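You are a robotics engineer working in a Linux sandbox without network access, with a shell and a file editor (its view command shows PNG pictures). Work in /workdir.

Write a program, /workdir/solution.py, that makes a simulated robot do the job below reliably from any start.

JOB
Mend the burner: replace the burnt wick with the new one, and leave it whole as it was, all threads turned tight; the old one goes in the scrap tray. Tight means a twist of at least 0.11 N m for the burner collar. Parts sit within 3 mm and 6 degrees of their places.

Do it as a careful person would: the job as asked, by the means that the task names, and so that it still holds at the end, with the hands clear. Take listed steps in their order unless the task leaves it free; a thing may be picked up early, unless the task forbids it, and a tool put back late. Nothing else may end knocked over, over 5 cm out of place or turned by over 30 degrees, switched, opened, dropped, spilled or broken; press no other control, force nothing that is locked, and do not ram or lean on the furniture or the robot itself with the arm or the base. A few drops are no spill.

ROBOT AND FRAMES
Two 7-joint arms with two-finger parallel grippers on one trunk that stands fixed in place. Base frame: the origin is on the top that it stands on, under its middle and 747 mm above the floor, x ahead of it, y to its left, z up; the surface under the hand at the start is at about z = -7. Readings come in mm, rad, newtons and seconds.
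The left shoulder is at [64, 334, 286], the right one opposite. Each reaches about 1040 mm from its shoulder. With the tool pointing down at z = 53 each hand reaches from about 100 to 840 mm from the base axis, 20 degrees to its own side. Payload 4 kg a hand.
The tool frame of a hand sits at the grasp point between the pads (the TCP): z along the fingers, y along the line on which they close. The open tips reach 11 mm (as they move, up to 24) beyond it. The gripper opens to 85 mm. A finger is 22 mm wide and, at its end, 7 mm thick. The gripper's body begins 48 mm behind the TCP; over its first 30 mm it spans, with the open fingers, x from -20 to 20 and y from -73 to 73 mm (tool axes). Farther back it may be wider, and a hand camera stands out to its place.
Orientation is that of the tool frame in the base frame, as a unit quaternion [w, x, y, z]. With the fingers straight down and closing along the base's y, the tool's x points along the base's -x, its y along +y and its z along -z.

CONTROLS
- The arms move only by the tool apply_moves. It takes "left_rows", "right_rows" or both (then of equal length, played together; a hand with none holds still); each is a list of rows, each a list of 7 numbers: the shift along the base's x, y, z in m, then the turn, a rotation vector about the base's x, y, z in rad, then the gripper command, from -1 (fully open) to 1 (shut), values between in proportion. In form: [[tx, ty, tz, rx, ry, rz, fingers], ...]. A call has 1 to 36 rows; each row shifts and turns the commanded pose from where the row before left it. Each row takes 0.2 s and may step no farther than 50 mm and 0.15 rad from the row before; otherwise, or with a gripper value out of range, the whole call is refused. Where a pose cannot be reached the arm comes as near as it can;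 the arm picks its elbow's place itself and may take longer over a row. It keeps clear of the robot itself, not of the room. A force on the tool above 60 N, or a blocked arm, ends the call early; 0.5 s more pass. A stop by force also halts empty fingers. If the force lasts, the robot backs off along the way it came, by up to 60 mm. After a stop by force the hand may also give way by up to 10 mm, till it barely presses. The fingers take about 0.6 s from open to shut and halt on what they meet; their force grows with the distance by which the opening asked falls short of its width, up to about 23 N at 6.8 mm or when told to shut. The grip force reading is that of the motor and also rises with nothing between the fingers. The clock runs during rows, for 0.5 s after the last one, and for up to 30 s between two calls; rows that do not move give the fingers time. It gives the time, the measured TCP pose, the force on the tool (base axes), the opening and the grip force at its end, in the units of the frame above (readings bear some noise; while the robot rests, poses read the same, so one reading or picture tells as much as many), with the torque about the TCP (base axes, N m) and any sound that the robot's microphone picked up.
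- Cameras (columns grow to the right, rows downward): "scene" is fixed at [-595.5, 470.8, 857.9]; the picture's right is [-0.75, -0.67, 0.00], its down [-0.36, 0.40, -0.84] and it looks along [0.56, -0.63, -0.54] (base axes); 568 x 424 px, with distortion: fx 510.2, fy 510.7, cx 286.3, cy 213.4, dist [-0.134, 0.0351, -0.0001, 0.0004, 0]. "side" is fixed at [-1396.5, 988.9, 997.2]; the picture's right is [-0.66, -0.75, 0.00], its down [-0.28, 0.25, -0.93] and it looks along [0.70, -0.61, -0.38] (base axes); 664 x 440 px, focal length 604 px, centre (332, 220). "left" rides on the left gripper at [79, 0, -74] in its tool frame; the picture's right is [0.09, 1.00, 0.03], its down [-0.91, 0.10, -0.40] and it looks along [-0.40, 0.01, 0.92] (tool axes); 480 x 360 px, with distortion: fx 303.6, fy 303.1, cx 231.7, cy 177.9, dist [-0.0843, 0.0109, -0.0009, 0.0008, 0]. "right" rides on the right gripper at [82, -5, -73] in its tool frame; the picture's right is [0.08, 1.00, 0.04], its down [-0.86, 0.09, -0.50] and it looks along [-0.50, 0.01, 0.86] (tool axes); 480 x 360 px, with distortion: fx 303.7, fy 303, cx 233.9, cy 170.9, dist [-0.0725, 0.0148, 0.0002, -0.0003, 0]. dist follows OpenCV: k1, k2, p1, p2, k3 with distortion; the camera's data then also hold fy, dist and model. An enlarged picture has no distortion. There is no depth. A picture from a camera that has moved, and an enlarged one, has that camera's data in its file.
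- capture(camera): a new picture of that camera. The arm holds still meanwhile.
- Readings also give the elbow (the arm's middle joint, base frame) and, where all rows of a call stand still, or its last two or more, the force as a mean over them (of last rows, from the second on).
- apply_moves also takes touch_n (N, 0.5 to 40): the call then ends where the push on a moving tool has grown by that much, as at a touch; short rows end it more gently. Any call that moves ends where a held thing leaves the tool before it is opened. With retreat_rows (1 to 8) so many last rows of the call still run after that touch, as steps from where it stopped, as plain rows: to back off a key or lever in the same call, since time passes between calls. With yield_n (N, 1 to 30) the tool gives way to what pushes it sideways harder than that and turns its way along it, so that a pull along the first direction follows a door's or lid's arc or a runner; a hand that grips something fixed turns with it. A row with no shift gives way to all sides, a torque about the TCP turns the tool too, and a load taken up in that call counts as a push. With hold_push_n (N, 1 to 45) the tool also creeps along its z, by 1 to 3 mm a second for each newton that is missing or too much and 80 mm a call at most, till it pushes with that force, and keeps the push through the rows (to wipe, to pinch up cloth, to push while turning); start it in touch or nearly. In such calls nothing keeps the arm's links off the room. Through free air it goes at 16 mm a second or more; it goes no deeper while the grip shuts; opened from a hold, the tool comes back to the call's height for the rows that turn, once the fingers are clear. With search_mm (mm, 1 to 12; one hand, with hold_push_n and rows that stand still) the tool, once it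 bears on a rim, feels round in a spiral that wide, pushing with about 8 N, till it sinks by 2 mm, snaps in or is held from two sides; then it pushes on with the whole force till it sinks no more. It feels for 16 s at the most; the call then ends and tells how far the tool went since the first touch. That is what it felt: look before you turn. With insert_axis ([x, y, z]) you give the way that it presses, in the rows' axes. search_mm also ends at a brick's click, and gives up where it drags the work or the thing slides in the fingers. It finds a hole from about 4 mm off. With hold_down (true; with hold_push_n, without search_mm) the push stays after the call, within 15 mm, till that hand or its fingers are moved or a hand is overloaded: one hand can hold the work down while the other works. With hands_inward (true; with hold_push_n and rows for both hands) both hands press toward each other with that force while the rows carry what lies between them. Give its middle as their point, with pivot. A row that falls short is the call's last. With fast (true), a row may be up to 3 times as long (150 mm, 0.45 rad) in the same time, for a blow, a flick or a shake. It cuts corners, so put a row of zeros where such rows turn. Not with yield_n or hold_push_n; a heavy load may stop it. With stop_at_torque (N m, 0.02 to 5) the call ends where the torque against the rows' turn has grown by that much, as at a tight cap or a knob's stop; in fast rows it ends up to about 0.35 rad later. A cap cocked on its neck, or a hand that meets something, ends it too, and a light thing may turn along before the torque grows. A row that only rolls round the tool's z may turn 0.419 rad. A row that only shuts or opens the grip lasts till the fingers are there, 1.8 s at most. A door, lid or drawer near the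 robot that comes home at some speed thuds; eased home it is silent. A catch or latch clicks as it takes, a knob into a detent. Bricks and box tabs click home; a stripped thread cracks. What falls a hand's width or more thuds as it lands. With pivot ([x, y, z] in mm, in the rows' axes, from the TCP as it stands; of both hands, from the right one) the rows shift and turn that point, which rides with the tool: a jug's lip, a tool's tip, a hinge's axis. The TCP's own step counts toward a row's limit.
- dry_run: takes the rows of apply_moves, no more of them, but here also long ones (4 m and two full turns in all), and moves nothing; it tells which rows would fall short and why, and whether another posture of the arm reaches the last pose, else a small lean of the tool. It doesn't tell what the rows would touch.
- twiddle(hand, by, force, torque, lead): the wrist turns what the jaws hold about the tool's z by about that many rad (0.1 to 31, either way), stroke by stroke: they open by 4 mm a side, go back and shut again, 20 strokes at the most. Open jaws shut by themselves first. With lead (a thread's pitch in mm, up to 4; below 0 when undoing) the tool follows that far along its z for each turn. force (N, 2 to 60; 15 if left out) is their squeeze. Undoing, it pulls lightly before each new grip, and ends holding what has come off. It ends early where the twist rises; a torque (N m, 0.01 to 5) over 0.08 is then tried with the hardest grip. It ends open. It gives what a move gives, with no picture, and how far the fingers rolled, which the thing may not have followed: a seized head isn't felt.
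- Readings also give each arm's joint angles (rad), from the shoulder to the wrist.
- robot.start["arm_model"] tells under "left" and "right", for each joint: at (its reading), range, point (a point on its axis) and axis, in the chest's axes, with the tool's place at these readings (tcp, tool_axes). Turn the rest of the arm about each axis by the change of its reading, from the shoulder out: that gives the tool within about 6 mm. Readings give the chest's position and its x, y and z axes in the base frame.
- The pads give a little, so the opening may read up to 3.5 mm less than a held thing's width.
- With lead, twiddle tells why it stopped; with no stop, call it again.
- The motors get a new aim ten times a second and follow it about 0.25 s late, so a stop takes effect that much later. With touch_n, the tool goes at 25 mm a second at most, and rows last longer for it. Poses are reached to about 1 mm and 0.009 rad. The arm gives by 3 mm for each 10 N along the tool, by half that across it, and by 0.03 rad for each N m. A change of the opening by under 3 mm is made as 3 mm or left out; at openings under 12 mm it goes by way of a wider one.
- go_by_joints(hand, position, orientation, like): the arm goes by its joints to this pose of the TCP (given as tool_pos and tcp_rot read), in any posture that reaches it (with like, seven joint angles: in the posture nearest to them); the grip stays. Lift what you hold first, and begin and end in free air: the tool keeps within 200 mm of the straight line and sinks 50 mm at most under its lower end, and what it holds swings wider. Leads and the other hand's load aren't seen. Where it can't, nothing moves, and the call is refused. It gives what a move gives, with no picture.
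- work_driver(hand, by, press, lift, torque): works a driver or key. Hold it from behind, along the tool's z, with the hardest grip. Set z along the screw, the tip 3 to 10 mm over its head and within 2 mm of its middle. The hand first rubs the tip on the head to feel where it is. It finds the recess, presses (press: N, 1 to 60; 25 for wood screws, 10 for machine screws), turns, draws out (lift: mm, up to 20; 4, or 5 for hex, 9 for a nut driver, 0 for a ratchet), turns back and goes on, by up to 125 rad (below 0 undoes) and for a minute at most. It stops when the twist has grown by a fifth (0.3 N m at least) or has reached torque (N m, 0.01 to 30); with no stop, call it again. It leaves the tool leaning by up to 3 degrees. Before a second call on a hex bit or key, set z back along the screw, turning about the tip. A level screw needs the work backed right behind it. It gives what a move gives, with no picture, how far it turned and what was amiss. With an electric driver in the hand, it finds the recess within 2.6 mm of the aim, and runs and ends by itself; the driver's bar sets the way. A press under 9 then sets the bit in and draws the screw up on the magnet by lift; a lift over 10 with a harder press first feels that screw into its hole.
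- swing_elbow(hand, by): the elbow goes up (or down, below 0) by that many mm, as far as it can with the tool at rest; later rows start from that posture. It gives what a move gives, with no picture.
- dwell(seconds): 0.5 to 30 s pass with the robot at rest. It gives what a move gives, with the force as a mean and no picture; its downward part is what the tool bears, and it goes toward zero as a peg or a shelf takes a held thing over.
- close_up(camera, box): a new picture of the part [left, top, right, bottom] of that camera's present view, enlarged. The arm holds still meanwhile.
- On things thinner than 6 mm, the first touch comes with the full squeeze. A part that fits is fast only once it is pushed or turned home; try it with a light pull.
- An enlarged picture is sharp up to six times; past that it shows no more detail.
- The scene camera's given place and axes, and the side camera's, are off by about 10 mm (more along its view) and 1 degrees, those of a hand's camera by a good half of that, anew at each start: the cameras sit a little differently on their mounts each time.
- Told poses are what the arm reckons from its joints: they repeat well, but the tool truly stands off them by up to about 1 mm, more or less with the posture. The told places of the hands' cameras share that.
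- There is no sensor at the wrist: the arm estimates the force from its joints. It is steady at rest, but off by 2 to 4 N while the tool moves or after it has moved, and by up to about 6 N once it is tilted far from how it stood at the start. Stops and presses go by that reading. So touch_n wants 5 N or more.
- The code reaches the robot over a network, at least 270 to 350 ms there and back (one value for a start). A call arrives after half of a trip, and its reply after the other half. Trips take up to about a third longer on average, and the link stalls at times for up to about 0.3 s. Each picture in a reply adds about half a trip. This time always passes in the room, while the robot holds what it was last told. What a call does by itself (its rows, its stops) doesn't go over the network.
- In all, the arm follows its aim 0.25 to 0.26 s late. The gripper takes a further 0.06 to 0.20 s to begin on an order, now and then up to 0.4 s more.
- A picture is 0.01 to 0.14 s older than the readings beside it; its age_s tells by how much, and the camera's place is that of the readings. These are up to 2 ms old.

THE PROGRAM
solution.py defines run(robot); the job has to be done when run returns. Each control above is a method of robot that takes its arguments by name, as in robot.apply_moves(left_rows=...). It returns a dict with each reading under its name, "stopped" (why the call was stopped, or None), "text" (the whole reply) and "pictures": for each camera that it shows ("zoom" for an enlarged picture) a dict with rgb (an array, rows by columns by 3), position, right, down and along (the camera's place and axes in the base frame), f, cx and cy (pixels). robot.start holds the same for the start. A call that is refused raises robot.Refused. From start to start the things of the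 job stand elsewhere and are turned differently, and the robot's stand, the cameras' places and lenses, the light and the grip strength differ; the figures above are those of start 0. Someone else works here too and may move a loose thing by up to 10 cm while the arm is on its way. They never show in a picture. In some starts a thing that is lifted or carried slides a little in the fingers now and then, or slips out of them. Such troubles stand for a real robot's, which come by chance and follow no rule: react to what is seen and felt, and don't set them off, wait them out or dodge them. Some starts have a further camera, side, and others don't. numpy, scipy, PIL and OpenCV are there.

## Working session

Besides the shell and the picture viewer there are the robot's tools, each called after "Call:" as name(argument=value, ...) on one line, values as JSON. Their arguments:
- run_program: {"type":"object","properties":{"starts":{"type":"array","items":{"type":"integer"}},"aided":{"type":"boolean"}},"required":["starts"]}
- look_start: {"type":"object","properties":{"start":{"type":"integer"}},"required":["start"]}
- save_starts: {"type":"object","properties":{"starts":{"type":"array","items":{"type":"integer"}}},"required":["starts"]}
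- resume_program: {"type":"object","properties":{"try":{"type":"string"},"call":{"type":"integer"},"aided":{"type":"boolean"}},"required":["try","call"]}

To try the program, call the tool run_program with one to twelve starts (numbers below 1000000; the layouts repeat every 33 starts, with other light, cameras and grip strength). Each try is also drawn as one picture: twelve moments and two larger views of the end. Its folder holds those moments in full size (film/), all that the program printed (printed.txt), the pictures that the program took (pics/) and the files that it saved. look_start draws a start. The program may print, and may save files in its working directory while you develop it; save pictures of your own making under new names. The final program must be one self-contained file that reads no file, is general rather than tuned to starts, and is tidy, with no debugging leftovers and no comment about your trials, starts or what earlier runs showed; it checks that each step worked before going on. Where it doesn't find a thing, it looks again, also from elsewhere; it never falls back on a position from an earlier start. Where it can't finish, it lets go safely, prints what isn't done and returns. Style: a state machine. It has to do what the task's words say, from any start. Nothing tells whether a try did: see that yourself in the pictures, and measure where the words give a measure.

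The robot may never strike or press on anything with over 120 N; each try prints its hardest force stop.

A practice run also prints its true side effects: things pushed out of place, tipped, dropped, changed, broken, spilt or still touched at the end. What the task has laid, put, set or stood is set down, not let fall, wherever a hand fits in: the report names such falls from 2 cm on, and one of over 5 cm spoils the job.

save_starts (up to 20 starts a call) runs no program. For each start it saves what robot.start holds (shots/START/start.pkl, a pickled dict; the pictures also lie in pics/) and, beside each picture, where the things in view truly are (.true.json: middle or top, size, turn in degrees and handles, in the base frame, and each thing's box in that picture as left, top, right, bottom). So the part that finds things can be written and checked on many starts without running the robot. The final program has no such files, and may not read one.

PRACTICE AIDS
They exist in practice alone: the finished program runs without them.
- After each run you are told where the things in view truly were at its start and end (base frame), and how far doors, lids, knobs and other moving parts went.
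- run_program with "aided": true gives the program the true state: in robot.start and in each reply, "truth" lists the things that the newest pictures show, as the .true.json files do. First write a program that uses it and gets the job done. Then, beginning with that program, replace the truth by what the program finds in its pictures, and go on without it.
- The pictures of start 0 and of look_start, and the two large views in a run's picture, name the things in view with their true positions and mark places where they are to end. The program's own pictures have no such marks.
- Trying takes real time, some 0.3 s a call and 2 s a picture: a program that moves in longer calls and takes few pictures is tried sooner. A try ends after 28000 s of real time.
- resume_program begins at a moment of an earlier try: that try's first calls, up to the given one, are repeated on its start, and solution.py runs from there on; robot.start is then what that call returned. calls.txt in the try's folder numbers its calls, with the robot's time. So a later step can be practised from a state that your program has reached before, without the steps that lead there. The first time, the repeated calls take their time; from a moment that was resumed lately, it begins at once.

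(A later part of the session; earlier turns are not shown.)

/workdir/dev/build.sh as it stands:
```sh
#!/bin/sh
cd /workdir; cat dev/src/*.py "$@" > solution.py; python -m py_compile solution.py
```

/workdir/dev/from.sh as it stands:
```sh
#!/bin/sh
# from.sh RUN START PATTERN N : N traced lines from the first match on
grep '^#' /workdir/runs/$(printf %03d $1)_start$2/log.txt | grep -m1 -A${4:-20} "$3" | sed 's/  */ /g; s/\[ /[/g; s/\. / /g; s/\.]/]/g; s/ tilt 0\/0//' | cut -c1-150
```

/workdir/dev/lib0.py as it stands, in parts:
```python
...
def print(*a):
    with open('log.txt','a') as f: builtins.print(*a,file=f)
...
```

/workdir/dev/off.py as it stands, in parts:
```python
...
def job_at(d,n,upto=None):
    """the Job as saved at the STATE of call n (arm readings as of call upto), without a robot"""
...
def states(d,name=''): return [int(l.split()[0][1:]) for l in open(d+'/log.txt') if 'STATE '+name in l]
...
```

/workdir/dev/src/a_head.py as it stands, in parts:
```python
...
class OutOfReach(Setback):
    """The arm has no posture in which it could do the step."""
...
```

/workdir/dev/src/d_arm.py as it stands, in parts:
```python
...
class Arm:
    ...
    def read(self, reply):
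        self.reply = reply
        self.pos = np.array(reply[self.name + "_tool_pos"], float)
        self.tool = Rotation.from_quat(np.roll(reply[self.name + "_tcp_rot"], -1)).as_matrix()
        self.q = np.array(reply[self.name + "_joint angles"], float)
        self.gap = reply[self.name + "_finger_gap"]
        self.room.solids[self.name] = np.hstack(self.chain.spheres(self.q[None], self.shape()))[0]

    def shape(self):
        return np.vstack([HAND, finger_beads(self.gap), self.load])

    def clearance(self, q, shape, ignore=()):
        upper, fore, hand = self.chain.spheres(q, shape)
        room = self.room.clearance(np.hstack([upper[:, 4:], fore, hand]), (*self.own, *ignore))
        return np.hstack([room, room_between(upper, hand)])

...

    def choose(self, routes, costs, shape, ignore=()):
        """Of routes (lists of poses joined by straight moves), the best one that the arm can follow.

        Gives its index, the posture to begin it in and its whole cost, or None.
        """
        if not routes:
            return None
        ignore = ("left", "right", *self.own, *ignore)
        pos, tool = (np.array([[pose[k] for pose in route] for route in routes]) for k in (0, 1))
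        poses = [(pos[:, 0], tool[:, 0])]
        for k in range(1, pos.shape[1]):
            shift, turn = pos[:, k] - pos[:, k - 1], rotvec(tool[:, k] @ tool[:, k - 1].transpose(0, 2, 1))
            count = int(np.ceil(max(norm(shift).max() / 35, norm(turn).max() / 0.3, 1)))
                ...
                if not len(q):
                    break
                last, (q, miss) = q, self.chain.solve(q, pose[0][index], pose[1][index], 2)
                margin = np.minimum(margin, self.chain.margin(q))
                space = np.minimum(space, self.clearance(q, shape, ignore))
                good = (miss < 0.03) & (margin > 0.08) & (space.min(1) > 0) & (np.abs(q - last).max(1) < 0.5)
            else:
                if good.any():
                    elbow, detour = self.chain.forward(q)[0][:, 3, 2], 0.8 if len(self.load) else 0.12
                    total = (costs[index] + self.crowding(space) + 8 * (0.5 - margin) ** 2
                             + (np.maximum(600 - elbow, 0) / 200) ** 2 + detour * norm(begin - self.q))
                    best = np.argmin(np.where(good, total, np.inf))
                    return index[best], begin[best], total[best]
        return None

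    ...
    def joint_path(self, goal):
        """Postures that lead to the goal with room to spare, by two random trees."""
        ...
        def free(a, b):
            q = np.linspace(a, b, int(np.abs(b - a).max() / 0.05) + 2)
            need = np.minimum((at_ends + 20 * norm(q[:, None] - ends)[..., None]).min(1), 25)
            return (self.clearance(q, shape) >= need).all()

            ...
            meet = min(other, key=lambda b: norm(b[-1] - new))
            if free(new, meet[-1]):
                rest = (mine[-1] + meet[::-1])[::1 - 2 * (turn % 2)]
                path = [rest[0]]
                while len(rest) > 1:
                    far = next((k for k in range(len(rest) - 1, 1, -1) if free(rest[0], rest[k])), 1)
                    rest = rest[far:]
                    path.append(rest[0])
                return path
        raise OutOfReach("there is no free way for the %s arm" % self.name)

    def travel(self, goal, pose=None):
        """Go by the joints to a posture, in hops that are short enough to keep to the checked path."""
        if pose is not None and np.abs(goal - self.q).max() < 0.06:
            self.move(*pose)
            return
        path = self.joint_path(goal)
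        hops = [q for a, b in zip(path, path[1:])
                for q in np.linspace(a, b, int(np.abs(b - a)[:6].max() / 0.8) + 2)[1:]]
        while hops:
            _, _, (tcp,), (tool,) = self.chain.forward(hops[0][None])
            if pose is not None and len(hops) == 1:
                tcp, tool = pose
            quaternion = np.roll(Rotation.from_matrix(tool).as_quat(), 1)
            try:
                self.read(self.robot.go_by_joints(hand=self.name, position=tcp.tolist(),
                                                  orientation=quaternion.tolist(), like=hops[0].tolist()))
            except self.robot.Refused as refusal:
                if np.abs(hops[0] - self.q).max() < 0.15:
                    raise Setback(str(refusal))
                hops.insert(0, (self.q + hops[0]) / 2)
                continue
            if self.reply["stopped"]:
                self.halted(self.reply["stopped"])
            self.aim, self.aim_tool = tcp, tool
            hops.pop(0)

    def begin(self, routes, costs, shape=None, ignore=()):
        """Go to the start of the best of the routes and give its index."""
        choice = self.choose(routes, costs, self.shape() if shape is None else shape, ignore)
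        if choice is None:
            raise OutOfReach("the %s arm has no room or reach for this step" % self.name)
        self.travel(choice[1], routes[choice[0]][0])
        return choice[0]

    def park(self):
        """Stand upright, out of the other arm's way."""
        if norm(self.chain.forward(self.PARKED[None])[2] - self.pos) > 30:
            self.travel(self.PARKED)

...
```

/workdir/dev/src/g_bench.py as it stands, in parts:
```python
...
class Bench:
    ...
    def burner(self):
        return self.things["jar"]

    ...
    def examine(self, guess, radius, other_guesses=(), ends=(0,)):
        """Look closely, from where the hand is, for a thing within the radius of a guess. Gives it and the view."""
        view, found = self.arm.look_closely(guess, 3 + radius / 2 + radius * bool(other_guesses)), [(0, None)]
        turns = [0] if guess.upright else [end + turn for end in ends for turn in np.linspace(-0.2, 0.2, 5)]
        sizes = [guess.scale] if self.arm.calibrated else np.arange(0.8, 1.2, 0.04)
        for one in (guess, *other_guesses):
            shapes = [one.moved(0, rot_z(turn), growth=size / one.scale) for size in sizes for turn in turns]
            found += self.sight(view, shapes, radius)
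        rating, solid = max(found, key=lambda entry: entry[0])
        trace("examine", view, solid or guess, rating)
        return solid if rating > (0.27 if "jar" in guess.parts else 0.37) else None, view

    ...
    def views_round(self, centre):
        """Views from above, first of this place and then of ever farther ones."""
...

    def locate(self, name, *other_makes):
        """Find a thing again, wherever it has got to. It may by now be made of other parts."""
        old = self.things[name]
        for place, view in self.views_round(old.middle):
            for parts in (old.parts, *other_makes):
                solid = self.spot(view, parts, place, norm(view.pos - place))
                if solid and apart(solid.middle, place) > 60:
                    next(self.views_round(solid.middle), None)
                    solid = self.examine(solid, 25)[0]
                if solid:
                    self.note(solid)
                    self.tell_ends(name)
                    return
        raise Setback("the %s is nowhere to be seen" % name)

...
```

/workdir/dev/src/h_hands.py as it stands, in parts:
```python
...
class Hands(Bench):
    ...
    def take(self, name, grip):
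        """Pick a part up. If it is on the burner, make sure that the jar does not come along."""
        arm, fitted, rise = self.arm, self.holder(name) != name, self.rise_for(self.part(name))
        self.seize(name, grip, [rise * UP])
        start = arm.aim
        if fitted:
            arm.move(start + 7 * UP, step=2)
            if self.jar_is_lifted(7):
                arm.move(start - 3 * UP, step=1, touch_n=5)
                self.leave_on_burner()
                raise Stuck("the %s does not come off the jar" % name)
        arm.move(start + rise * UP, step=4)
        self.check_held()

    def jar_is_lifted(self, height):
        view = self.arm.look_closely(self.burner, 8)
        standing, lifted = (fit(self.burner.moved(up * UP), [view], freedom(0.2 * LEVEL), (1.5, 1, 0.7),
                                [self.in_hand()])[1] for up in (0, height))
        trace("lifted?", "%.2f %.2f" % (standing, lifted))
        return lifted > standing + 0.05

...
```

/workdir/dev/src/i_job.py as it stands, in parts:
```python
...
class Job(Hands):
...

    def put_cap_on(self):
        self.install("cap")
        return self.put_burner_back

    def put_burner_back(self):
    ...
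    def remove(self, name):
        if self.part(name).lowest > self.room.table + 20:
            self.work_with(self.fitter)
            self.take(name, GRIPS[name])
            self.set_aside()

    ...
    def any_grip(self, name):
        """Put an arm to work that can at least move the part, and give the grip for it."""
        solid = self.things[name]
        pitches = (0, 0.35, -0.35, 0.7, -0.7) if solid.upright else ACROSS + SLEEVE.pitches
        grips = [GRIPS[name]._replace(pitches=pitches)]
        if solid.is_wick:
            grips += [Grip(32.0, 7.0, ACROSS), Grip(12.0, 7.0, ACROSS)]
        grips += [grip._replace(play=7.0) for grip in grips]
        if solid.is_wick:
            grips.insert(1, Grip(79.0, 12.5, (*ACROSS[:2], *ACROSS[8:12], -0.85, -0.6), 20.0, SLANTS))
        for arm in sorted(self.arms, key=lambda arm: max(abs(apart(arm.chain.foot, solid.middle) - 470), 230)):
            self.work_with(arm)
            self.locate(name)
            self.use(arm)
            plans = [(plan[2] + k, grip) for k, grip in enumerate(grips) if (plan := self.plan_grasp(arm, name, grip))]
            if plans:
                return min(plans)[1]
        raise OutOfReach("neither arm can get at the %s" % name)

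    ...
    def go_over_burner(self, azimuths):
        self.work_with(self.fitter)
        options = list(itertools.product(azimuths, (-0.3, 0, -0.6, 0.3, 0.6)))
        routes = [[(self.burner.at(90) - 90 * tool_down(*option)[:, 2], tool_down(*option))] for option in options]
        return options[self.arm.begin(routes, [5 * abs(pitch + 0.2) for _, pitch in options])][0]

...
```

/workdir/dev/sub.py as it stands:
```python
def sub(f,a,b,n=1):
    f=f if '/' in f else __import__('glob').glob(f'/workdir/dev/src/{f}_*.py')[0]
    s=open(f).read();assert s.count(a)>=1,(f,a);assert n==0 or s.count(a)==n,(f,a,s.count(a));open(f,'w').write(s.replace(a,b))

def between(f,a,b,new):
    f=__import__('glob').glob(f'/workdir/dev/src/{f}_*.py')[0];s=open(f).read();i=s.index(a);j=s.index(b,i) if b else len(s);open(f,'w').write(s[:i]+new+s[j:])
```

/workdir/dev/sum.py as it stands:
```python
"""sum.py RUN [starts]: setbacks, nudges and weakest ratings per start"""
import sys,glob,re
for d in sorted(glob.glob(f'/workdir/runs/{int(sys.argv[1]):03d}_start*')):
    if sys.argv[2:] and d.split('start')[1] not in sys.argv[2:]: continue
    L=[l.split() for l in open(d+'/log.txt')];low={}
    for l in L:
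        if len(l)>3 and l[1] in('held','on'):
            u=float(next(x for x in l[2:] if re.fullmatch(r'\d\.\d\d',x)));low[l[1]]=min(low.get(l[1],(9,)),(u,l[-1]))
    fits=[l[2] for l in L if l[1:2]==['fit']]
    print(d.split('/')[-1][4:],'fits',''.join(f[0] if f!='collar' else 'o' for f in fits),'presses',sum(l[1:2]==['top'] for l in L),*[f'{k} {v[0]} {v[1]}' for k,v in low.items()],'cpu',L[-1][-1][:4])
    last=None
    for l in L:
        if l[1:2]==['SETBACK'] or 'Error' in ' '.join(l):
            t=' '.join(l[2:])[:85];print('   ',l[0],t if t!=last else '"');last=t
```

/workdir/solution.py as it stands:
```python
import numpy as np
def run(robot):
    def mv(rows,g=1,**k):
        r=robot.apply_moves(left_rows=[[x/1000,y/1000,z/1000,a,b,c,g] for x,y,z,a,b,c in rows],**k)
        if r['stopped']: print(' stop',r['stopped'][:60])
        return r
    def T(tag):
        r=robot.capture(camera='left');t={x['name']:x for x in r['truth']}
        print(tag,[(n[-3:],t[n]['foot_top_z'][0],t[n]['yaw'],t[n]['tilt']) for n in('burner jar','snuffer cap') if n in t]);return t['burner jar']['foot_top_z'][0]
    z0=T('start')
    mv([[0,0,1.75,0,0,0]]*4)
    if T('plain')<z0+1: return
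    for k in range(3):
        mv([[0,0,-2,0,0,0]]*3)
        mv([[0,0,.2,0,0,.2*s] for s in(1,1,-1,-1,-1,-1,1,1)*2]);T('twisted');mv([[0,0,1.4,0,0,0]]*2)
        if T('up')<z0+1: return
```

```bash
cd /workdir && cat > dev/o_t3.py <<'E'
exec(open('/workdir/dev/off.py').read())
d='/workdir/runs/045_start8'
n=states(d)[-1]
C=pickle.load(open(d+'/record.pkl','rb'))
for k in range(1088,len(C)):
    if C[k][0]=='go_by_joints': print(k,C[k][1]['hand'],np.array(C[k][1]['position']).round(),np.array(C[k][1]['like']).round(2),'' if isinstance(C[k][2],dict) else 'refused')
job=job_at(d,n,1135);a=job.arm
c=a.clearance(a.q[None],a.shape())[0];print(a.name,a.q,c.round().min())
for k in range(3):
    t=time.time()
    try: print(len(a.joint_path(a.PARKED)),time.time()-t)
    except OutOfReach as e: print(e,time.time()-t)
job=job_at(d,n,1063);a=job.arm
def tr(goal,pose=None):
    print('goal',goal,a.clearance(goal[None],a.shape()).min())
    print(len(a.joint_path(goal)));a.q=goal
a.travel=tr
for k in range(3):
  try: s=job.go_over_burner(AZIMUTHS);job.go_over_burner(s+AZIMUTHS[4:-3])
  except Setback as e: print(e)
E
python dev/o_t3.py
```

```text
1089 left [ 215. -104.  229.] [ 0.86  0.41 -0.38  1.65  0.01  1.03  1.36] 
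1090 left [ 153. -285.  439.] [ 1.02  0.32 -0.28  1.34 -0.4   0.89  0.82] 
1091 left [  65. -333.  738.] [ 1.18  0.22 -0.18  1.03 -0.81  0.75  0.28] 
1092 left [ -58. -253.  506.] [ 1.2   0.28 -0.49  1.2  -0.31  1.06  0.1 ] 
1093 left [ -58. -115.  368.] [ 1.21  0.34 -0.81  1.37  0.19  1.37 -0.09] 
1094 left [ -88. -213.  250.] [ 1.25  0.77 -0.8   1.19  0.16  1.28 -0.07] 
1095 left [ -14. -156.  169.] [ 1.47  0.83 -0.75  1.31  0.67  1.49  0.34] 
1097 left [ -37. -142.  169.] [ 1.42  0.72 -0.68  1.44  0.48  1.27  0.34] 
1098 left [ -85. -144.  246.] [ 1.31  0.66 -0.74  1.33  0.18  1.33  0.18] 
1099 left [-118. -112.  411.] [ 0.68  0.68 -1.23  1.52 -0.42  1.16 -0.15] 
1100 left [-43. -77. 646.] [ 0.04  0.7  -1.72  1.71 -1.02  0.99 -0.48] 
1101 left [ 40.  14. 806.] [-0.59  0.72 -2.2   1.9  -1.62  0.82 -0.82] 
1102 left [ -22. -133.  569.] [ 0.08  0.37 -1.41  1.53 -0.82  1.14 -0.39] 
1103 left [141. -98. 560.] [ 0.75  0.01 -0.61  1.16 -0.02  1.47  0.05] 
1104 left [ 46. -81. 385.] [ 1.21  0.07 -0.43  1.57  0.05  1.26 -0.08] 
1112 left [  39. -163.  377.] [ 1.56  0.36 -0.12  1.2   0.08  1.48  0.51] 
1113 left [ -80. -204.  327.] [ 1.72  0.52  0.01  1.12 -0.2   1.42  0.05] 
1114 left [ -34. -177.  164.] [1.8  0.75 0.01 1.24 0.07 1.35 0.34] 
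1115 left [ -10. -162.  169.] [ 1.79  0.75 -0.03  1.25  0.18  1.41  0.49] 
1117 left [ -84. -153.  164.] [ 1.65  0.65 -0.08  1.46 -0.23  1.13  0.66] 
1118 left [ -77. -215.  396.] [ 1.95  0.3   0.52  1.41 -0.69  1.18  0.36] 
1119 left [  19. -177.  693.] [ 2.25 -0.04  1.13  1.36 -1.15  1.23  0.06] 
1120 left [289. -51. 872.] [ 2.54 -0.38  1.74  1.31 -1.61  1.29 -0.24] 
1121 left [ 109. -125.  712.] [ 2.16 -0.2   1.14  1.45 -1.12  1.21  0.08] 
1122 left [  48. -141.  484.] [ 1.78 -0.03  0.54  1.59 -0.64  1.14  0.4 ] 
1123 left [ 70. -93. 305.] [ 1.39  0.15 -0.05  1.73 -0.16  1.07  0.72] 
1131 left [103. -79. 365.] [ 1.61  0.25  0.22  1.39 -0.08  1.53  0.62] 
1132 left [ -31. -250.  393.] [ 1.76  0.31  0.26  1.37 -0.46  1.04  0.64] 
1133 left [ -43. -101.  191.] [ 1.7   0.63 -0.2   1.41  0.12  1.38  0.55] 
1134 left [ -10. -162.  169.] [ 1.68  0.77 -0.25  1.24  0.31  1.43  0.39] 
left [ 1.67  0.77 -0.26  1.23  0.31  1.44  0.38] 26.0
3 0.22275042533874512
3 0.26378488540649414
3 0.10861825942993164
goal [ 1.67  0.77 -0.25  1.23  0.31  1.44  0.4 ] 30.69091768027664
2
goal [ 1.49  0.67  0.05  1.4  -0.28  1.27 -0.82] 28.70675219601273
4
goal [ 1.49  0.67  0.05  1.4  -0.28  1.27 -0.82] 28.70675219601273
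2
goal [ 1.6   0.44  0.23  1.83 -0.52  0.84 -1.57] 45.0
2
goal [ 1.6   0.44  0.23  1.83 -0.52  0.84 -1.57] 45.0
2
goal [ 1.48  0.67  0.02  1.4  -0.27  1.26 -0.83] 28.706752196013
2
```

```bash
cd /workdir && cat dev/ratings.py; python dev/ratings.py 037 038 043 044 045 2>&1 | cut -c1-220 | tail -24
```

```text
import glob,re,sys,collections,numpy as np
G=collections.defaultdict(list)
for r in sys.argv[1:]:
 for f in sorted(glob.glob(f'/workdir/runs/{int(r):03d}_start*/log.txt')):
  cal=False
  for l in open(f):
    cal|=' cal ' in l
    m=re.search(r'#(\d+) +see (.+?) (\d) \[.*?\] (\d\.\d\d) err \[(.*?)\].* (d\d+)',l)
    if m:
        e=np.hypot(*np.array(m[5].split(),float)[:2]);G[m[2],cal,e<(5 if cal else 30)].append((float(m[4]),f.split('/')[-2].replace('start','')[1:]+m[6]+('' if e<5 else 'e%d'%e)))
for k in sorted(G):
    v=sorted(G[k],reverse=not k[2]);print(*k,len(v),*['%.2f:%s'%x for x in v[:5]])
cap True False 324 0.48:45_14d261e202 0.47:45_14d265e202 0.47:45_14d263e205 0.46:45_14d236e203 0.44:45_14d37e205
cap True True 102 0.65:44_67d118 0.65:44_67d125 0.65:44_67d134 0.66:44_67d126 0.66:45_25d113
collar True False 3 0.40:45_25d68e118 0.36:45_25d69e115 0.13:44_67d55e35
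collar True True 215 0.61:44_64d101 0.66:44_86d55 0.68:45_32d82 0.70:44_64d123 0.70:45_25d70
guard True False 24 0.84:43_80d78e106 0.58:45_32d107e80 0.56:45_14d44e89 0.45:45_32d108e81 0.45:45_0d142e48
guard True True 239 0.33:38_64d119 0.41:45_0d139 0.43:45_0d130 0.43:45_0d135 0.44:45_0d119
jar False False 207 0.27:38_73d1e179 0.24:37_39d5e688 0.23:38_75d10e158 0.22:45_10d1e131 0.22:37_65d14e212
jar False True 548 0.08:44_102d3e23 0.15:38_92d1 0.17:38_75d9e8 0.21:37_65d13e17 0.25:37_37d11e12
jar True False 64 0.76:45_0d29e6 0.76:45_0d26e6 0.73:45_0d28e6 0.70:45_0d27e6 0.68:45_0d34e6
jar True True 1896 0.30:38_84d56 0.31:38_84d48 0.31:45_3d45 0.32:37_63d38 0.32:38_84d64
new wick False False 458 0.41:37_52d4e878 0.37:44_102d6e876 0.37:38_92d5e872 0.37:37_65d11e951 0.37:37_59d2e808
new wick False True 51 0.04:43_72d21e13 0.04:44_72d21e12 0.17:44_80d9 0.40:45_15d10 0.48:44_80d13e7
new wick True False 53 0.54:45_0d25e7 0.29:37_52d35e936 0.29:37_52d25e1081 0.25:37_63d16e259 0.24:37_48d37e212
new wick True True 231 0.29:44_82d17 0.40:45_25d53 0.40:45_8d20 0.42:37_52d56 0.42:38_64d40
old wick True False 3 0.16:45_10d47e147 0.10:45_10d48e149 0.07:45_10d49e83
old wick True True 97 0.47:45_10d50 0.47:45_10d57 0.49:37_45d47 0.49:45_10d51 0.50:45_10d60
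```

```bash
cd /workdir && cp -r dev/src bak/src045 && cd dev && cat > /tmp/e.py <<'E'
from sub import *
# ratings
sub('g','''        return solid if rating > (0.27 if "jar" in guess.parts else 0.37) else None, view''',
'''        return solid if rating > {"jar": 0.27, "cap": 0.5, "collar": 0.48}.get(guess.parts[0], 0.37) else None, view''')
# a part that sticks lightly
sub('h','''        """Pick a part up. If it is on the burner, make sure that the jar does not come along."""''',
'''        """Pick a part up. If the jar comes along, give it time to slide off before putting both down again."""''')
sub('h','''            if self.jar_is_lifted(7):''','''            if all(self.jar_is_lifted(7, seconds) for seconds in ((0.5,) if name == "collar" else (0.5, 10, 30))):''')
sub('h','''    def jar_is_lifted(self, height):
''','''    def jar_is_lifted(self, height, after_seconds):
        self.arm.robot.dwell(seconds=after_seconds)
''')
# nearer postures if there is no way
sub('d','''    def choose(self, routes, costs, shape, ignore=()):''','''    def choose(self, routes, costs, shape, ignore=(), inertia=0.12):''')
sub('d','''        Gives its index, the posture to begin it in and its whole cost, or None.
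''','''        Gives its index, the posture to begin it in and its whole cost, or None. Inertia favours near postures.
''')
sub('d','''0.8 if len(self.load) else 0.12''','''inertia + 0.7 * bool(len(self.load))''')
between('d','''        choice = self.choose(routes, costs, self.shape() if shape is None''','''    def park(self):''','''        for inertia in (0.12, 3, 15):
            choice = self.choose(routes, costs, self.shape() if shape is None else shape, ignore, inertia)
            if choice is None:
                break
            with contextlib.suppress(OutOfReach):
                self.travel(choice[1], routes[choice[0]][0])
                return choice[0]
        raise OutOfReach("the %s arm has no room or reach for this step" % self.name)

''')
sub('d','''                return path
''','''                return self.tautened(path, free) if len(self.load) else path
''')
sub('d','''    def travel(self, goal, pose=None):''','''    def tautened(self, path, free):
        """The path with its corners drawn in, so that what the hand carries does not swing high or wide."""
        for _, k in itertools.product(range(40), range(1, len(path) - 1)):
            wish = self.random.dirichlet([1, 4, 1]) @ path[k - 1:k + 2]
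            if free(path[k - 1], wish) and free(wish, path[k + 1]):
                path[k] = wish
        return path

    def travel(self, goal, pose=None):''')
# cap inside the guard
sub('g','''    def locate(self, name, *other_makes):''','''    def locate(self, name, *other_makes, looks=None):''')
sub('g','''        for place, view in self.views_round(old.middle):
            for parts in''','''        for place, view in itertools.islice(self.views_round(old.middle), looks):
            for parts in''')
sub('i','''                return
        self.locate(name)

''','''                return
            if name == "cap" and "guard" in self.burner.parts:
                with contextlib.suppress(Setback):
                    return self.locate(name, looks=6)
                self.empty_guard()
        self.locate(name)

    def empty_guard(self):
        """A cap that is neither on its seat nor on the table lies in the guard, and comes free when that is lifted."""
        self.room.solids.pop("cap", None)
        self.remove("guard")

''')
sub('i','''    def put_cap_on(self):
''','''    def put_cap_on(self):
        if "guard" not in self.burner.parts:
            return self.put_guard_on
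''')
E
PYTHONPATH=. python /tmp/e.py; cd ..; grep -n "def trace" -A60 dev/trace.py | head -5; cat dev/rec.py | head -40
```

```text
23:def trace(kind,*a):
24-    n='#%d'%(len(REC.calls)-1)
25-    if kind=='examine':
26-        v,s,u=a;log(n,' see',s.parts[0],len(s.parts),np.round(s.middle),'%.2f'%u,t_err(s),t_draw(v,s,'%s %.2f'%(s.parts[0],u)));t_keep(kind,v,s,u)
27-    elif kind in('held','on'):


# ================= dev recorder (not part of the final program)
import pickle, builtins, traceback, time as _time
np.set_printoptions(precision=2, suppress=True, linewidth=220)
def log(*a):
    with open('log.txt', 'a') as f: builtins.print(*a, file=f)
class Recorder:
    def __init__(s, robot):
        s._r = robot; s.Refused = robot.Refused; s.start = robot.start; s.calls = [('start', {}, s.strip(robot.start))]; s.T = {}
        s.note(robot.start)
    def strip(s, r):
        r = dict(r)
        if r.get('pictures'): r['pictures'] = {k: {a: b for a, b in v.items() if a != 'rgb'} for k, v in r['pictures'].items()}
        return r
    def note(s, r):
        for t in r.get('truth') or []: s.T[t['name']] = t
    def __getattr__(s, name):
        f = getattr(s._r, name)
        def call(**k):
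            try: r = f(**k)
            except s.Refused as e:
                s.calls.append((name, k, str(e))); log('  REFUSED', name, str(e)[:200]); raise
            s.calls.append((name, k, s.strip(r))); s.note(r)
            return r
        return call
    def save(s):
        pickle.dump(s.calls, open('record.pkl', 'wb'))
_inner_run = run
def run(robot):
    global REC
    REC = Recorder(robot)
    try: _inner_run(REC)
    except Exception:
        log(traceback.format_exc()); print('CRASH', traceback.format_exc()[-300:])
    finally:
        REC.save(); log('cpu', _time.process_time())
```

```bash
cd /workdir && dev/build.sh dev/rec.py dev/trace.py dev/drop2.py && python -c "import ast;ast.parse(open('solution.py').read())"
```

```text
(no output)
```

Call:
run_program(starts=[8,15,22,14,4,5,6,7,9,11,18,19], aided=true)

```text
start 8: the program ran to its end; ended at 2057 s after 1004 calls; force stops 0; side effects: none; picture: runs/051_start8/film.png
truly, at the start (base frame, mm): burner jar middle [67.0, -106.0, 29.0], turned -132.0 degrees; new wick middle [273.0, -85.0, 4.0], turned 40.0 degrees; wind guard middle [67.0, -106.0, 69.0], turned -132.0 degrees; snuffer cap middle [67.0, -106.0, 90.0], turned -132.0 degrees; burner collar middle [67.0, -106.0, 61.0], turned -132.0 degrees; scrap tray top [230.0, 162.0, -1.0], turned -87.0 degrees; leaflet middle [427.0, -69.0, 128.0], turned -83.0 degrees
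truly, at the end (base frame, mm): burner jar middle [66.0, -106.0, 29.0], turned -131.0 degrees; new wick middle [66.0, -107.0, 49.0], turned -77.0 degrees; wind guard middle [66.0, -107.0, 69.0], turned -109.0 degrees; snuffer cap middle [65.0, -106.0, 90.0], turned 1.0 degrees; burner collar middle [66.0, -106.0, 61.0], turned 136.0 degrees; burnt wick middle [231.0, 176.0, 8.0], turned -167.0 degrees; scrap tray top [231.0, 162.0, -1.0], turned -87.0 degrees
The burner is mended and the burnt wick lies in the scrap tray.

start 15: the program ran to its end; ended at 1258 s after 643 calls; force stops 0; side effects: none; picture: runs/051_start15/film.png
truly, at the start (base frame, mm): burner jar middle [91.0, -219.0, 25.0], turned -124.0 degrees; new wick middle [157.0, -275.0, 1.0], turned 60.0 degrees; wind guard middle [91.0, -219.0, 63.0], turned -124.0 degrees; snuffer cap middle [91.0, -219.0, 84.0], turned -124.0 degrees; burner collar middle [91.0, -219.0, 56.0], turned -124.0 degrees; scrap tray top [229.0, -83.0, -4.0], turned -112.0 degrees; leaflet middle [432.0, -215.0, 129.0], turned -88.0 degrees; rubber pad middle [409.0, 90.0, 7.0], turned -93.0 degrees; thumb nut middle [422.0, 176.0, 16.0], turned -104.0 degrees; mould carton middle [644.0, 125.0, 29.0], turned -109.0 degrees; thumb nut middle [434.0, 223.0, 16.0], turned -104.0 degrees; scrap tray middle [229.0, -83.0, 5.0], turned -112.0 degrees
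truly, at the end (base frame, mm): burner jar middle [102.0, -181.0, 25.0], turned -125.0 degrees; new wick middle [-61.0, -197.0, 1.0], turned -47.0 degrees; wind guard middle [114.0, -189.0, 72.0], turned -127.0 degrees; snuffer cap middle [192.0, -224.0, 14.0], turned -116.0 degrees; burner collar middle [102.0, -181.0, 56.0], turned -125.0 degrees; burnt wick middle [102.0, -181.0, 44.0], turned -125.0 degrees; scrap tray top [229.0, -83.0, -4.0], turned -112.0 degrees
Not done: take guard off, and all that follows (the guard is not where it was).

start 22: the program ran to its end; ended at 1526 s after 706 calls; force stops 0; side effects: none; picture: runs/051_start22/film.png
truly, at the start (base frame, mm): burner jar middle [112.0, -105.0, 26.0], turned -35.0 degrees; new wick middle [209.0, -264.0, 2.0], turned 83.0 degrees; wind guard middle [112.0, -105.0, 63.0], turned -35.0 degrees; snuffer cap middle [112.0, -105.0, 83.0], turned -35.0 degrees; scrap tray top [253.0, -23.0, -2.0], turned -91.0 degrees; leaflet middle [477.0, -155.0, 123.0], turned -85.0 degrees; scrap tray middle [253.0, -23.0, 6.0], turned -91.0 degrees; mould carton middle [613.0, 127.0, 32.0], turned -139.0 degrees; rubber pad middle [394.0, 161.0, 10.0], turned -97.0 degrees; wooden block middle [394.0, 161.0, 0.0], turned -97.0 degrees; wick stand middle [109.0, -487.0, 13.0], turned -50.0 degrees
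truly, at the end (base frame, mm): burner jar middle [113.0, -106.0, 26.0], turned -35.0 degrees; wind guard middle [113.0, -106.0, 63.0], turned -36.0 degrees; snuffer cap middle [113.0, -106.0, 83.0], turned -23.0 degrees; burner collar middle [113.0, -106.0, 56.0], turned 63.0 degrees; burnt wick middle [251.0, -9.0, 6.0], turned 90.0 degrees; scrap tray top [253.0, -23.0, -2.0], turned -91.0 degrees
The burner is mended and the burnt wick lies in the scrap tray.

start 14: the program ran to its end; ended at 1706 s after 791 calls; force stops 0; side effects: none; picture: runs/051_start14/film.png
truly, at the start (base frame, mm): burner jar middle [153.0, -207.0, 27.0], turned -64.0 degrees; new wick middle [365.0, -298.0, 3.0], turned 4.0 degrees; wind guard middle [153.0, -207.0, 63.0], turned -64.0 degrees; snuffer cap middle [153.0, -207.0, 83.0], turned -64.0 degrees; burnt wick middle [153.0, -207.0, 45.0], turned -64.0 degrees; scrap tray top [272.0, 77.0, -1.0], turned -97.0 degrees; leaflet middle [497.0, 2.0, 130.0], turned -86.0 degrees; scrap tray middle [272.0, 77.0, 8.0], turned -97.0 degrees
truly, at the end (base frame, mm): burner jar middle [153.0, -207.0, 27.0], turned -65.0 degrees; new wick middle [154.0, -207.0, 45.0], turned -158.0 degrees; wind guard middle [153.0, -207.0, 63.0], turned -40.0 degrees; snuffer cap middle [154.0, -208.0, 83.0], turned -74.0 degrees; burner collar middle [153.0, -207.0, 56.0], turned -106.0 degrees; burnt wick middle [277.0, 91.0, 7.0], turned -19.0 degrees; scrap tray top [272.0, 77.0, -1.0], turned -97.0 degrees
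The burner is mended and the burnt wick lies in the scrap tray.

start 4: the program ran to its end; ended at 1514 s after 706 calls; force stops 0; side effects: none; picture: runs/051_start4/film.png
truly, at the start (base frame, mm): burner jar middle [199.0, -562.0, 28.0], turned -77.0 degrees; new wick middle [311.0, -647.0, 3.0], turned 168.0 degrees; wind guard middle [199.0, -562.0, 66.0], turned -77.0 degrees; snuffer cap middle [199.0, -562.0, 87.0], turned -77.0 degrees; burner collar middle [199.0, -562.0, 59.0], turned -77.0 degrees; burnt wick middle [199.0, -562.0, 47.0], turned -77.0 degrees; scrap tray top [315.0, -404.0, -2.0], turned -83.0 degrees; wick stand middle [337.0, -867.0, 14.0], turned -87.0 degrees; guide pin middle [326.0, 6.0, 20.0], turned -100.0 degrees; thumb nut middle [318.0, -36.0, 19.0], turned -100.0 degrees; guide pin middle [334.0, 48.0, 20.0], turned -100.0 degrees; thumb nut middle [309.0, -86.0, 19.0], turned -100.0 degrees; pin block middle [321.0, -20.0, 3.0], turned -100.0 degrees; leaflet middle [534.0, 236.0, 129.0], turned -78.0 degrees; mould carton middle [631.0, -125.0, 30.0], turned -105.0 degrees; rubber pad middle [383.0, -174.0, 10.0], turned -78.0 degrees
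truly, at the end (base frame, mm): burner jar middle [199.0, -562.0, 28.0], turned -74.0 degrees; new wick middle [199.0, -562.0, 47.0], turned 129.0 degrees; wind guard middle [199.0, -562.0, 66.0], turned -77.0 degrees; snuffer cap middle [199.0, -562.0, 87.0], turned -132.0 degrees; burner collar middle [199.0, -562.0, 59.0], turned 130.0 degrees; burnt wick middle [316.0, -391.0, 7.0], turned 90.0 degrees; scrap tray top [315.0, -404.0, -2.0], turned -83.0 degrees
The burner is mended and the burnt wick lies in the scrap tray.

start 5: the program ran to its end; ended at 2940 s after 1790 calls; force stops 0; side effects: lamp collar on the floor; picture: runs/051_start5/film.png
truly, at the start (base frame, mm): burner jar middle [547.0, -640.0, 34.0], turned -38.0 degrees; new wick middle [458.0, -585.0, 7.0], turned 93.0 degrees; wind guard middle [547.0, -640.0, 75.0], turned -38.0 degrees; snuffer cap middle [547.0, -640.0, 98.0], turned -38.0 degrees; burner collar middle [547.0, -640.0, 67.0], turned -38.0 degrees; burnt wick middle [547.0, -640.0, 55.0], turned -38.0 degrees; scrap tray top [444.0, -367.0, 3.0], turned -44.0 degrees; scrap tray middle [444.0, -367.0, 12.0], turned -44.0 degrees; rubber pad middle [395.0, -136.0, 14.0], turned -48.0 degrees; thumb nut middle [316.0, -41.0, 22.0], turned -19.0 degrees; wooden block middle [395.0, -136.0, 4.0], turned -48.0 degrees; mould carton middle [621.0, 42.0, 43.0], turned -49.0 degrees; thumb nut middle [271.0, -25.0, 22.0], turned -19.0 degrees; leaflet middle [723.0, -524.0, 125.0], turned -45.0 degrees; guide pin middle [233.0, -11.0, 22.0], turned -19.0 degrees; pin block middle [257.0, -20.0, 6.0], turned -19.0 degrees
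truly, at the end (base frame, mm): 
Not done: put collar on, and all that follows (the collar is nowhere to be seen).

start 6: the program ran to its end; ended at 2214 s after 1024 calls; force stops 0; side effects: none; picture: runs/051_start6/film.png
truly, at the start (base frame, mm): burner jar middle [440.0, -729.0, 31.0], turned -105.0 degrees; new wick middle [361.0, -555.0, 6.0], turned 98.0 degrees; wind guard middle [440.0, -729.0, 70.0], turned -105.0 degrees; snuffer cap middle [440.0, -729.0, 91.0], turned -105.0 degrees; burner collar middle [440.0, -729.0, 63.0], turned -105.0 degrees; burnt wick middle [440.0, -729.0, 50.0], turned -105.0 degrees; scrap tray top [412.0, -372.0, 2.0], turned -56.0 degrees; thumb nut middle [362.0, -36.0, 21.0], turned -69.0 degrees; mould carton middle [586.0, -10.0, 32.0], turned -94.0 degrees; rubber pad middle [398.0, -144.0, 12.0], turned -56.0 degrees; thumb nut middle [346.0, 7.0, 21.0], turned -69.0 degrees; wooden block middle [398.0, -144.0, 3.0], turned -56.0 degrees; guide pin middle [332.0, 43.0, 20.0], turned -69.0 degrees; pin block middle [340.0, 21.0, 5.0], turned -69.0 degrees; guide pin middle [318.0, 79.0, 20.0], turned -69.0 degrees; cover plate middle [207.0, -78.0, 11.0], turned -74.0 degrees
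truly, at the end (base frame, mm): burner jar middle [406.0, -759.0, 31.0], turned -104.0 degrees; new wick middle [406.0, -759.0, 50.0], turned 72.0 degrees; wind guard middle [406.0, -759.0, 70.0], turned -157.0 degrees; snuffer cap middle [406.0, -759.0, 91.0], turned -68.0 degrees; burner collar middle [406.0, -759.0, 63.0], turned -45.0 degrees; burnt wick middle [411.0, -387.0, 10.0], turned 168.0 degrees; scrap tray top [412.0, -372.0, 2.0], turned -56.0 degrees
The burner is mended and the burnt wick lies in the scrap tray.

start 7: the program ran to its end; ended at 1209 s after 570 calls; force stops 0; side effects: none; picture: runs/051_start7/film.png
truly, at the start (base frame, mm): burner jar middle [181.0, -129.0, 30.0], turned -91.0 degrees; new wick middle [176.0, 0.0, 4.0], turned 30.0 degrees; wind guard middle [181.0, -129.0, 70.0], turned -91.0 degrees; snuffer cap middle [181.0, -129.0, 92.0], turned -91.0 degrees; burner collar middle [181.0, -129.0, 63.0], turned -91.0 degrees; scrap tray top [203.0, 139.0, -1.0], turned -81.0 degrees; leaflet middle [387.0, 93.0, 122.0], turned -82.0 degrees
truly, at the end (base frame, mm): burner jar middle [181.0, -130.0, 30.0], turned -92.0 degrees; new wick middle [181.0, -130.0, 50.0], turned -54.0 degrees; wind guard middle [181.0, -130.0, 70.0], turned -61.0 degrees; snuffer cap middle [181.0, -130.0, 92.0], turned -91.0 degrees; burner collar middle [181.0, -130.0, 63.0], turned -152.0 degrees; burnt wick middle [204.0, 152.0, 8.0], turned -4.0 degrees; scrap tray top [203.0, 139.0, -1.0], turned -81.0 degrees
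The burner is mended and the burnt wick lies in the scrap tray.

start 9: the program ran to its end; ended at 1191 s after 530 calls; force stops 0; side effects: none; picture: runs/051_start9/film.png
truly, at the start (base frame, mm): burner jar middle [259.0, -298.0, 29.0], turned -63.0 degrees; new wick middle [144.0, -392.0, 5.0], turned 122.0 degrees; wind guard middle [259.0, -298.0, 67.0], turned -63.0 degrees; snuffer cap middle [259.0, -298.0, 88.0], turned -63.0 degrees; burner collar middle [259.0, -298.0, 60.0], turned -63.0 degrees; scrap tray top [266.0, -14.0, 0.0], turned -96.0 degrees; leaflet middle [500.0, -148.0, 133.0], turned -96.0 degrees; wick stand middle [286.0, -485.0, 16.0], turned -55.0 degrees; mould carton middle [607.0, 215.0, 29.0], turned -92.0 degrees; rubber pad middle [370.0, 178.0, 11.0], turned -86.0 degrees; scrap tray middle [266.0, -14.0, 9.0], turned -96.0 degrees; thumb nut middle [360.0, 247.0, 20.0], turned -86.0 degrees; thumb nut middle [357.0, 297.0, 20.0], turned -86.0 degrees
truly, at the end (base frame, mm): burner jar middle [259.0, -298.0, 29.0], turned -63.0 degrees; new wick middle [259.0, -298.0, 48.0], turned 20.0 degrees; wind guard middle [259.0, -299.0, 67.0], turned -60.0 degrees; snuffer cap middle [259.0, -299.0, 88.0], turned -65.0 degrees; burner collar middle [259.0, -298.0, 60.0], turned -155.0 degrees; burnt wick middle [270.0, 0.0, 9.0], turned -105.0 degrees; scrap tray top [266.0, -14.0, 0.0], turned -96.0 degrees
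The burner is mended and the burnt wick lies in the scrap tray.

start 11: the program ran to its end; ended at 2385 s after 1075 calls; force stops 0; side effects: none; picture: runs/051_start11/film.png
truly, at the start (base frame, mm): burner jar middle [214.0, -378.0, 29.0], turned 5.0 degrees; new wick middle [345.0, -276.0, 5.0], turned -125.0 degrees; wind guard middle [214.0, -378.0, 65.0], turned 5.0 degrees; snuffer cap middle [214.0, -378.0, 85.0], turned 5.0 degrees; burner collar middle [214.0, -378.0, 58.0], turned 5.0 degrees; scrap tray top [262.0, -136.0, 1.0], turned -67.0 degrees; wick stand middle [251.0, -572.0, 16.0], turned -129.0 degrees; leaflet middle [513.0, -178.0, 125.0], turned -79.0 degrees; rubber pad middle [325.0, 105.0, 12.0], turned -78.0 degrees; mould carton middle [544.0, 201.0, 30.0], turned -83.0 degrees; wooden block middle [325.0, 105.0, 3.0], turned -78.0 degrees; thumb nut middle [357.0, 190.0, 20.0], turned -50.0 degrees; scrap tray middle [262.0, -136.0, 9.0], turned -67.0 degrees; thumb nut middle [328.0, 226.0, 20.0], turned -50.0 degrees
truly, at the end (base frame, mm): burner jar middle [298.0, -296.0, 29.0], turned 6.0 degrees; new wick middle [298.0, -296.0, 47.0], turned 127.0 degrees; wind guard middle [155.0, -157.0, 20.0], turned 101.0 degrees; snuffer cap middle [164.0, -232.0, 18.0], turned 63.0 degrees; burner collar middle [298.0, -296.0, 58.0], turned 113.0 degrees; burnt wick middle [240.0, -157.0, 9.0], turned 5.0 degrees; scrap tray top [241.0, -139.0, 1.0], turned -58.0 degrees
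Not done: put guard on, and all that follows (neither arm can get at the guard).

start 18: the program ran to its end; ended at 1433 s after 652 calls; force stops 0; side effects: none; picture: runs/051_start18/film.png
truly, at the start (base frame, mm): burner jar middle [202.0, -236.0, 30.0], turned -87.0 degrees; new wick middle [11.0, -178.0, 5.0], turned -158.0 degrees; wind guard middle [202.0, -236.0, 68.0], turned -87.0 degrees; snuffer cap middle [202.0, -236.0, 89.0], turned -87.0 degrees; burner collar middle [202.0, -236.0, 61.0], turned -87.0 degrees; scrap tray top [185.0, -119.0, 1.0], turned 90.0 degrees; leaflet middle [456.0, -114.0, 129.0], turned -98.0 degrees; wick stand middle [185.0, -455.0, 16.0], turned -44.0 degrees; rubber pad middle [379.0, 207.0, 12.0], turned -95.0 degrees
truly, at the end (base frame, mm): burner jar middle [202.0, -236.0, 30.0], turned -88.0 degrees; new wick middle [202.0, -236.0, 49.0], turned -97.0 degrees; wind guard middle [202.0, -236.0, 68.0], turned -84.0 degrees; snuffer cap middle [202.0, -236.0, 89.0], turned -97.0 degrees; burner collar middle [202.0, -236.0, 61.0], turned 30.0 degrees; burnt wick middle [180.0, -135.0, 9.0], turned -10.0 degrees; scrap tray top [185.0, -119.0, 1.0], turned 90.0 degrees
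The burner is mended and the burnt wick lies in the scrap tray.

start 19: the program ran to its end; ended at 1441 s after 657 calls; force stops 0; side effects: none; picture: runs/051_start19/film.png
truly, at the start (base frame, mm): burner jar middle [259.0, -170.0, 25.0], turned -100.0 degrees; new wick middle [94.0, -237.0, -1.0], turned -60.0 degrees; wind guard middle [259.0, -170.0, 64.0], turned -100.0 degrees; snuffer cap middle [259.0, -170.0, 86.0], turned -100.0 degrees; scrap tray top [217.0, 0.0, -6.0], turned -178.0 degrees; leaflet middle [520.0, -71.0, 113.0], turned -78.0 degrees; scrap tray middle [217.0, 0.0, 3.0], turned -178.0 degrees
truly, at the end (base frame, mm): burner jar middle [259.0, -171.0, 25.0], turned -102.0 degrees; new wick middle [259.0, -171.0, 44.0], turned 123.0 degrees; wind guard middle [259.0, -171.0, 64.0], turned -108.0 degrees; snuffer cap middle [259.0, -172.0, 86.0], turned -108.0 degrees; burner collar middle [259.0, -171.0, 57.0], turned -115.0 degrees; burnt wick middle [203.0, -1.0, 3.0], turned -88.0 degrees; scrap tray top [216.0, 0.0, -6.0], turned -178.0 degrees
The burner is mended and the burnt wick lies in the scrap tray.
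```

```bash
cd /workdir; python dev/sum.py 051 | grep -v "dev drop" | cut -c1-90; dev/from.sh 51 15 "STATE take_guard" 24; echo; grep -h DROP runs/051_start5/log.txt;  dev/from.sh 51 5 "DROP collar" 8
```

```text
start11 fits no presses 2 held 0.52 d69 on 0.3 d35 cpu 396.
    #175 take_guard_off stopped (left hand): the held thing left the tool; the commanded p
    #647 put_guard_on the fingers did not get the guard
    #733 put_guard_on neither arm can get at the guard
    #797 "
    #878 "
    #946 "
    #1008 "
    #1069 "
start14 fits nogc presses 1 held 0.64 d57 on 0.24 d35 cpu 250.
start15 fits  presses 0 held 0.64 d31 on 0.24 d44 cpu 280.
    #348 take_guard_off the guard is not where it was
    #400 "
    #460 "
    #559 "
    #589 "
    #635 "
start18 fits nogc presses 1 held 0.7 d57 on 0.79 d64 cpu 256.
start19 fits nogc presses 1 held 0.53 d34 on 0.3 d27 cpu 294.
start22 fits nogc presses 1 on 0.7 d68 held 0.58 d64 cpu 258.
    #380 take_collar_off the collar does not come off the jar
    #507 put_collar_on the burner is not where it was
start4 fits nogc presses 3 held 0.67 d66 on 0.77 d60 cpu 251.
start5 fits n presses 0 held 0.7 d64 on 0.79 d72 cpu 669.
    #363 put_collar_on stopped in row 5 (right hand): the held thing left the tool; the co
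    #412 put_collar_on stopped (right hand): the held thing left the tool; the commanded p
    #801 put_collar_on the collar is nowhere to be seen
    #1149 "
    #1477 "
    #1788 "
start6 fits nogc presses 1 held 0.31 d80 on 0.27 d76 cpu 465.
    #370 take_collar_off the collar does not come off the jar
    #492 scrap_old_wick the fingers did not get the old wick
    #558 scrap_old_wick the old wick does not sit in the fingers as it should
    #612 scrap_old_wick the old wick is not where it was
    #678 "
start7 fits nogc presses 1 held 0.62 d46 on 0.73 d50 cpu 171.
    #452 put_guard_on the guard is not where it was
start8 fits nogc presses 1 held 0.36 d95 on 0.27 d25 cpu 384.
    #450 scrap_old_wick the old wick is not where it was
    #505 scrap_old_wick stopped in row 16 (left hand): the held thing left the tool; the c
    #788 put_guard_on the guard is not where it was
start9 fits nogc presses 1 held 0.59 d57 on 0.7 d60 cpu 204.
#290 STATE take_guard_off left t 652.0 cpu 172
#295 see jar 4 [103 -181 38] 0.61 err [0.6 0 -0.2] d41
#299 grip guard 1.4
#302 lifted? 0.61 0.36
#304 held guard 0.89 [-0.2 0 0.3] 0.1 err [0.4 0.6 -0.6] d42
#305 DROP guard [7.3 -4.5 126.7]
#308 SETBACK take_guard_off dev drop
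#320 see jar 3 [102 -181 38] 0.33 err [-0.1 0.2 -0.2] d43
#326 on guard 0.24 [11.6 -5.1 9.1] 15.8 err [-0.5 3 -0.1] tilt 27/16 d44
#334 see guard 1 [213 -33 18] 0.39 err [98.5 155.7 -53.6] tilt 27/90 d45
#342 see guard 1 [221 -32 18] 0.40 err [106.8 156.5 -53.6] tilt 27/90 d46
#348 see guard 1 [229 -37 18] 0.16 err [115.1 151.8 -53.6] tilt 27/90 d47
#348 SETBACK take_guard_off the guard is not where it was
#361 see jar 3 [102 -179 38] 0.35 err [0.4 1.7 -0.2] d48
#369 see guard 1 [101 -197 15] 0.00 err [-12.6 -8.2 -57.1] tilt 27/90 d49
#370 see guard 1 [187 -101 18] 0.29 err [73.3 87.6 -53.6] tilt 27/90 d50
#371 see guard 1 [290 -114 15] 0.23 err [175.6 75.3 -57.1] tilt 27/90 d51
#372 see guard 1 [282 -3 15] 0.39 err [168.3 186 -57.1] tilt 27/90 d52
#380 see guard 1 [306 -11 15] 0.16 err [191.8 177.5 -57.1] tilt 27/90 d53
#388 see guard 1 [348 -30 15] 0.51 err [233.6 158.7 -57.1] tilt 27/90 d54
#396 see guard 1 [351 -30 15] 0.51 err [237.2 159.2 -57.1] tilt 27/90 d55
#400 see guard 1 [359 -22 15] 0.14 err [245.3 166.7 -57.1] tilt 27/90 d56
#400 SETBACK take_guard_off the guard is not where it was
#413 see jar 3 [102 -179 38] 0.34 err [-0.1 1.5 -0.2] d57
#421 see guard 1 [244 -134 18] 0.40 err [129.9 54.9 -53.6] tilt 27/90 d58

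#487  DROP collar [-181.6  137.7  116.1]
#487 DROP collar [-181.6 137.7 116.1]
#490 SETBACK put_collar_on dev drop
#502 see jar 2 [549 -643 48] 0.55 err [-0.2 -0.1 0.2] d90
#511 see collar 1 [444 -438 19] 0.30 err [811.8 67.2 752.6] tilt 179/90 d91
#512 see collar 1 [530 -443 15] 0.25 err [897.6 61.5 749.1] tilt 179/90 d92
#513 see collar 1 [376 -373 19] 0.28 err [744.1 131.7 752.6] tilt 179/90 d93
#514 see collar 1 [452 -384 19] 0.22 err [820.1 121.5 752.6] tilt 179/90 d94
#515 see collar 1 [367 -484 15] 0.06 err [734.9 20.7 749.1] tilt 179/90 d95
#523 see collar 1 [375 -371 19] 0.35 err [742.7 134.5 752.6] tilt 179/90 d96
```

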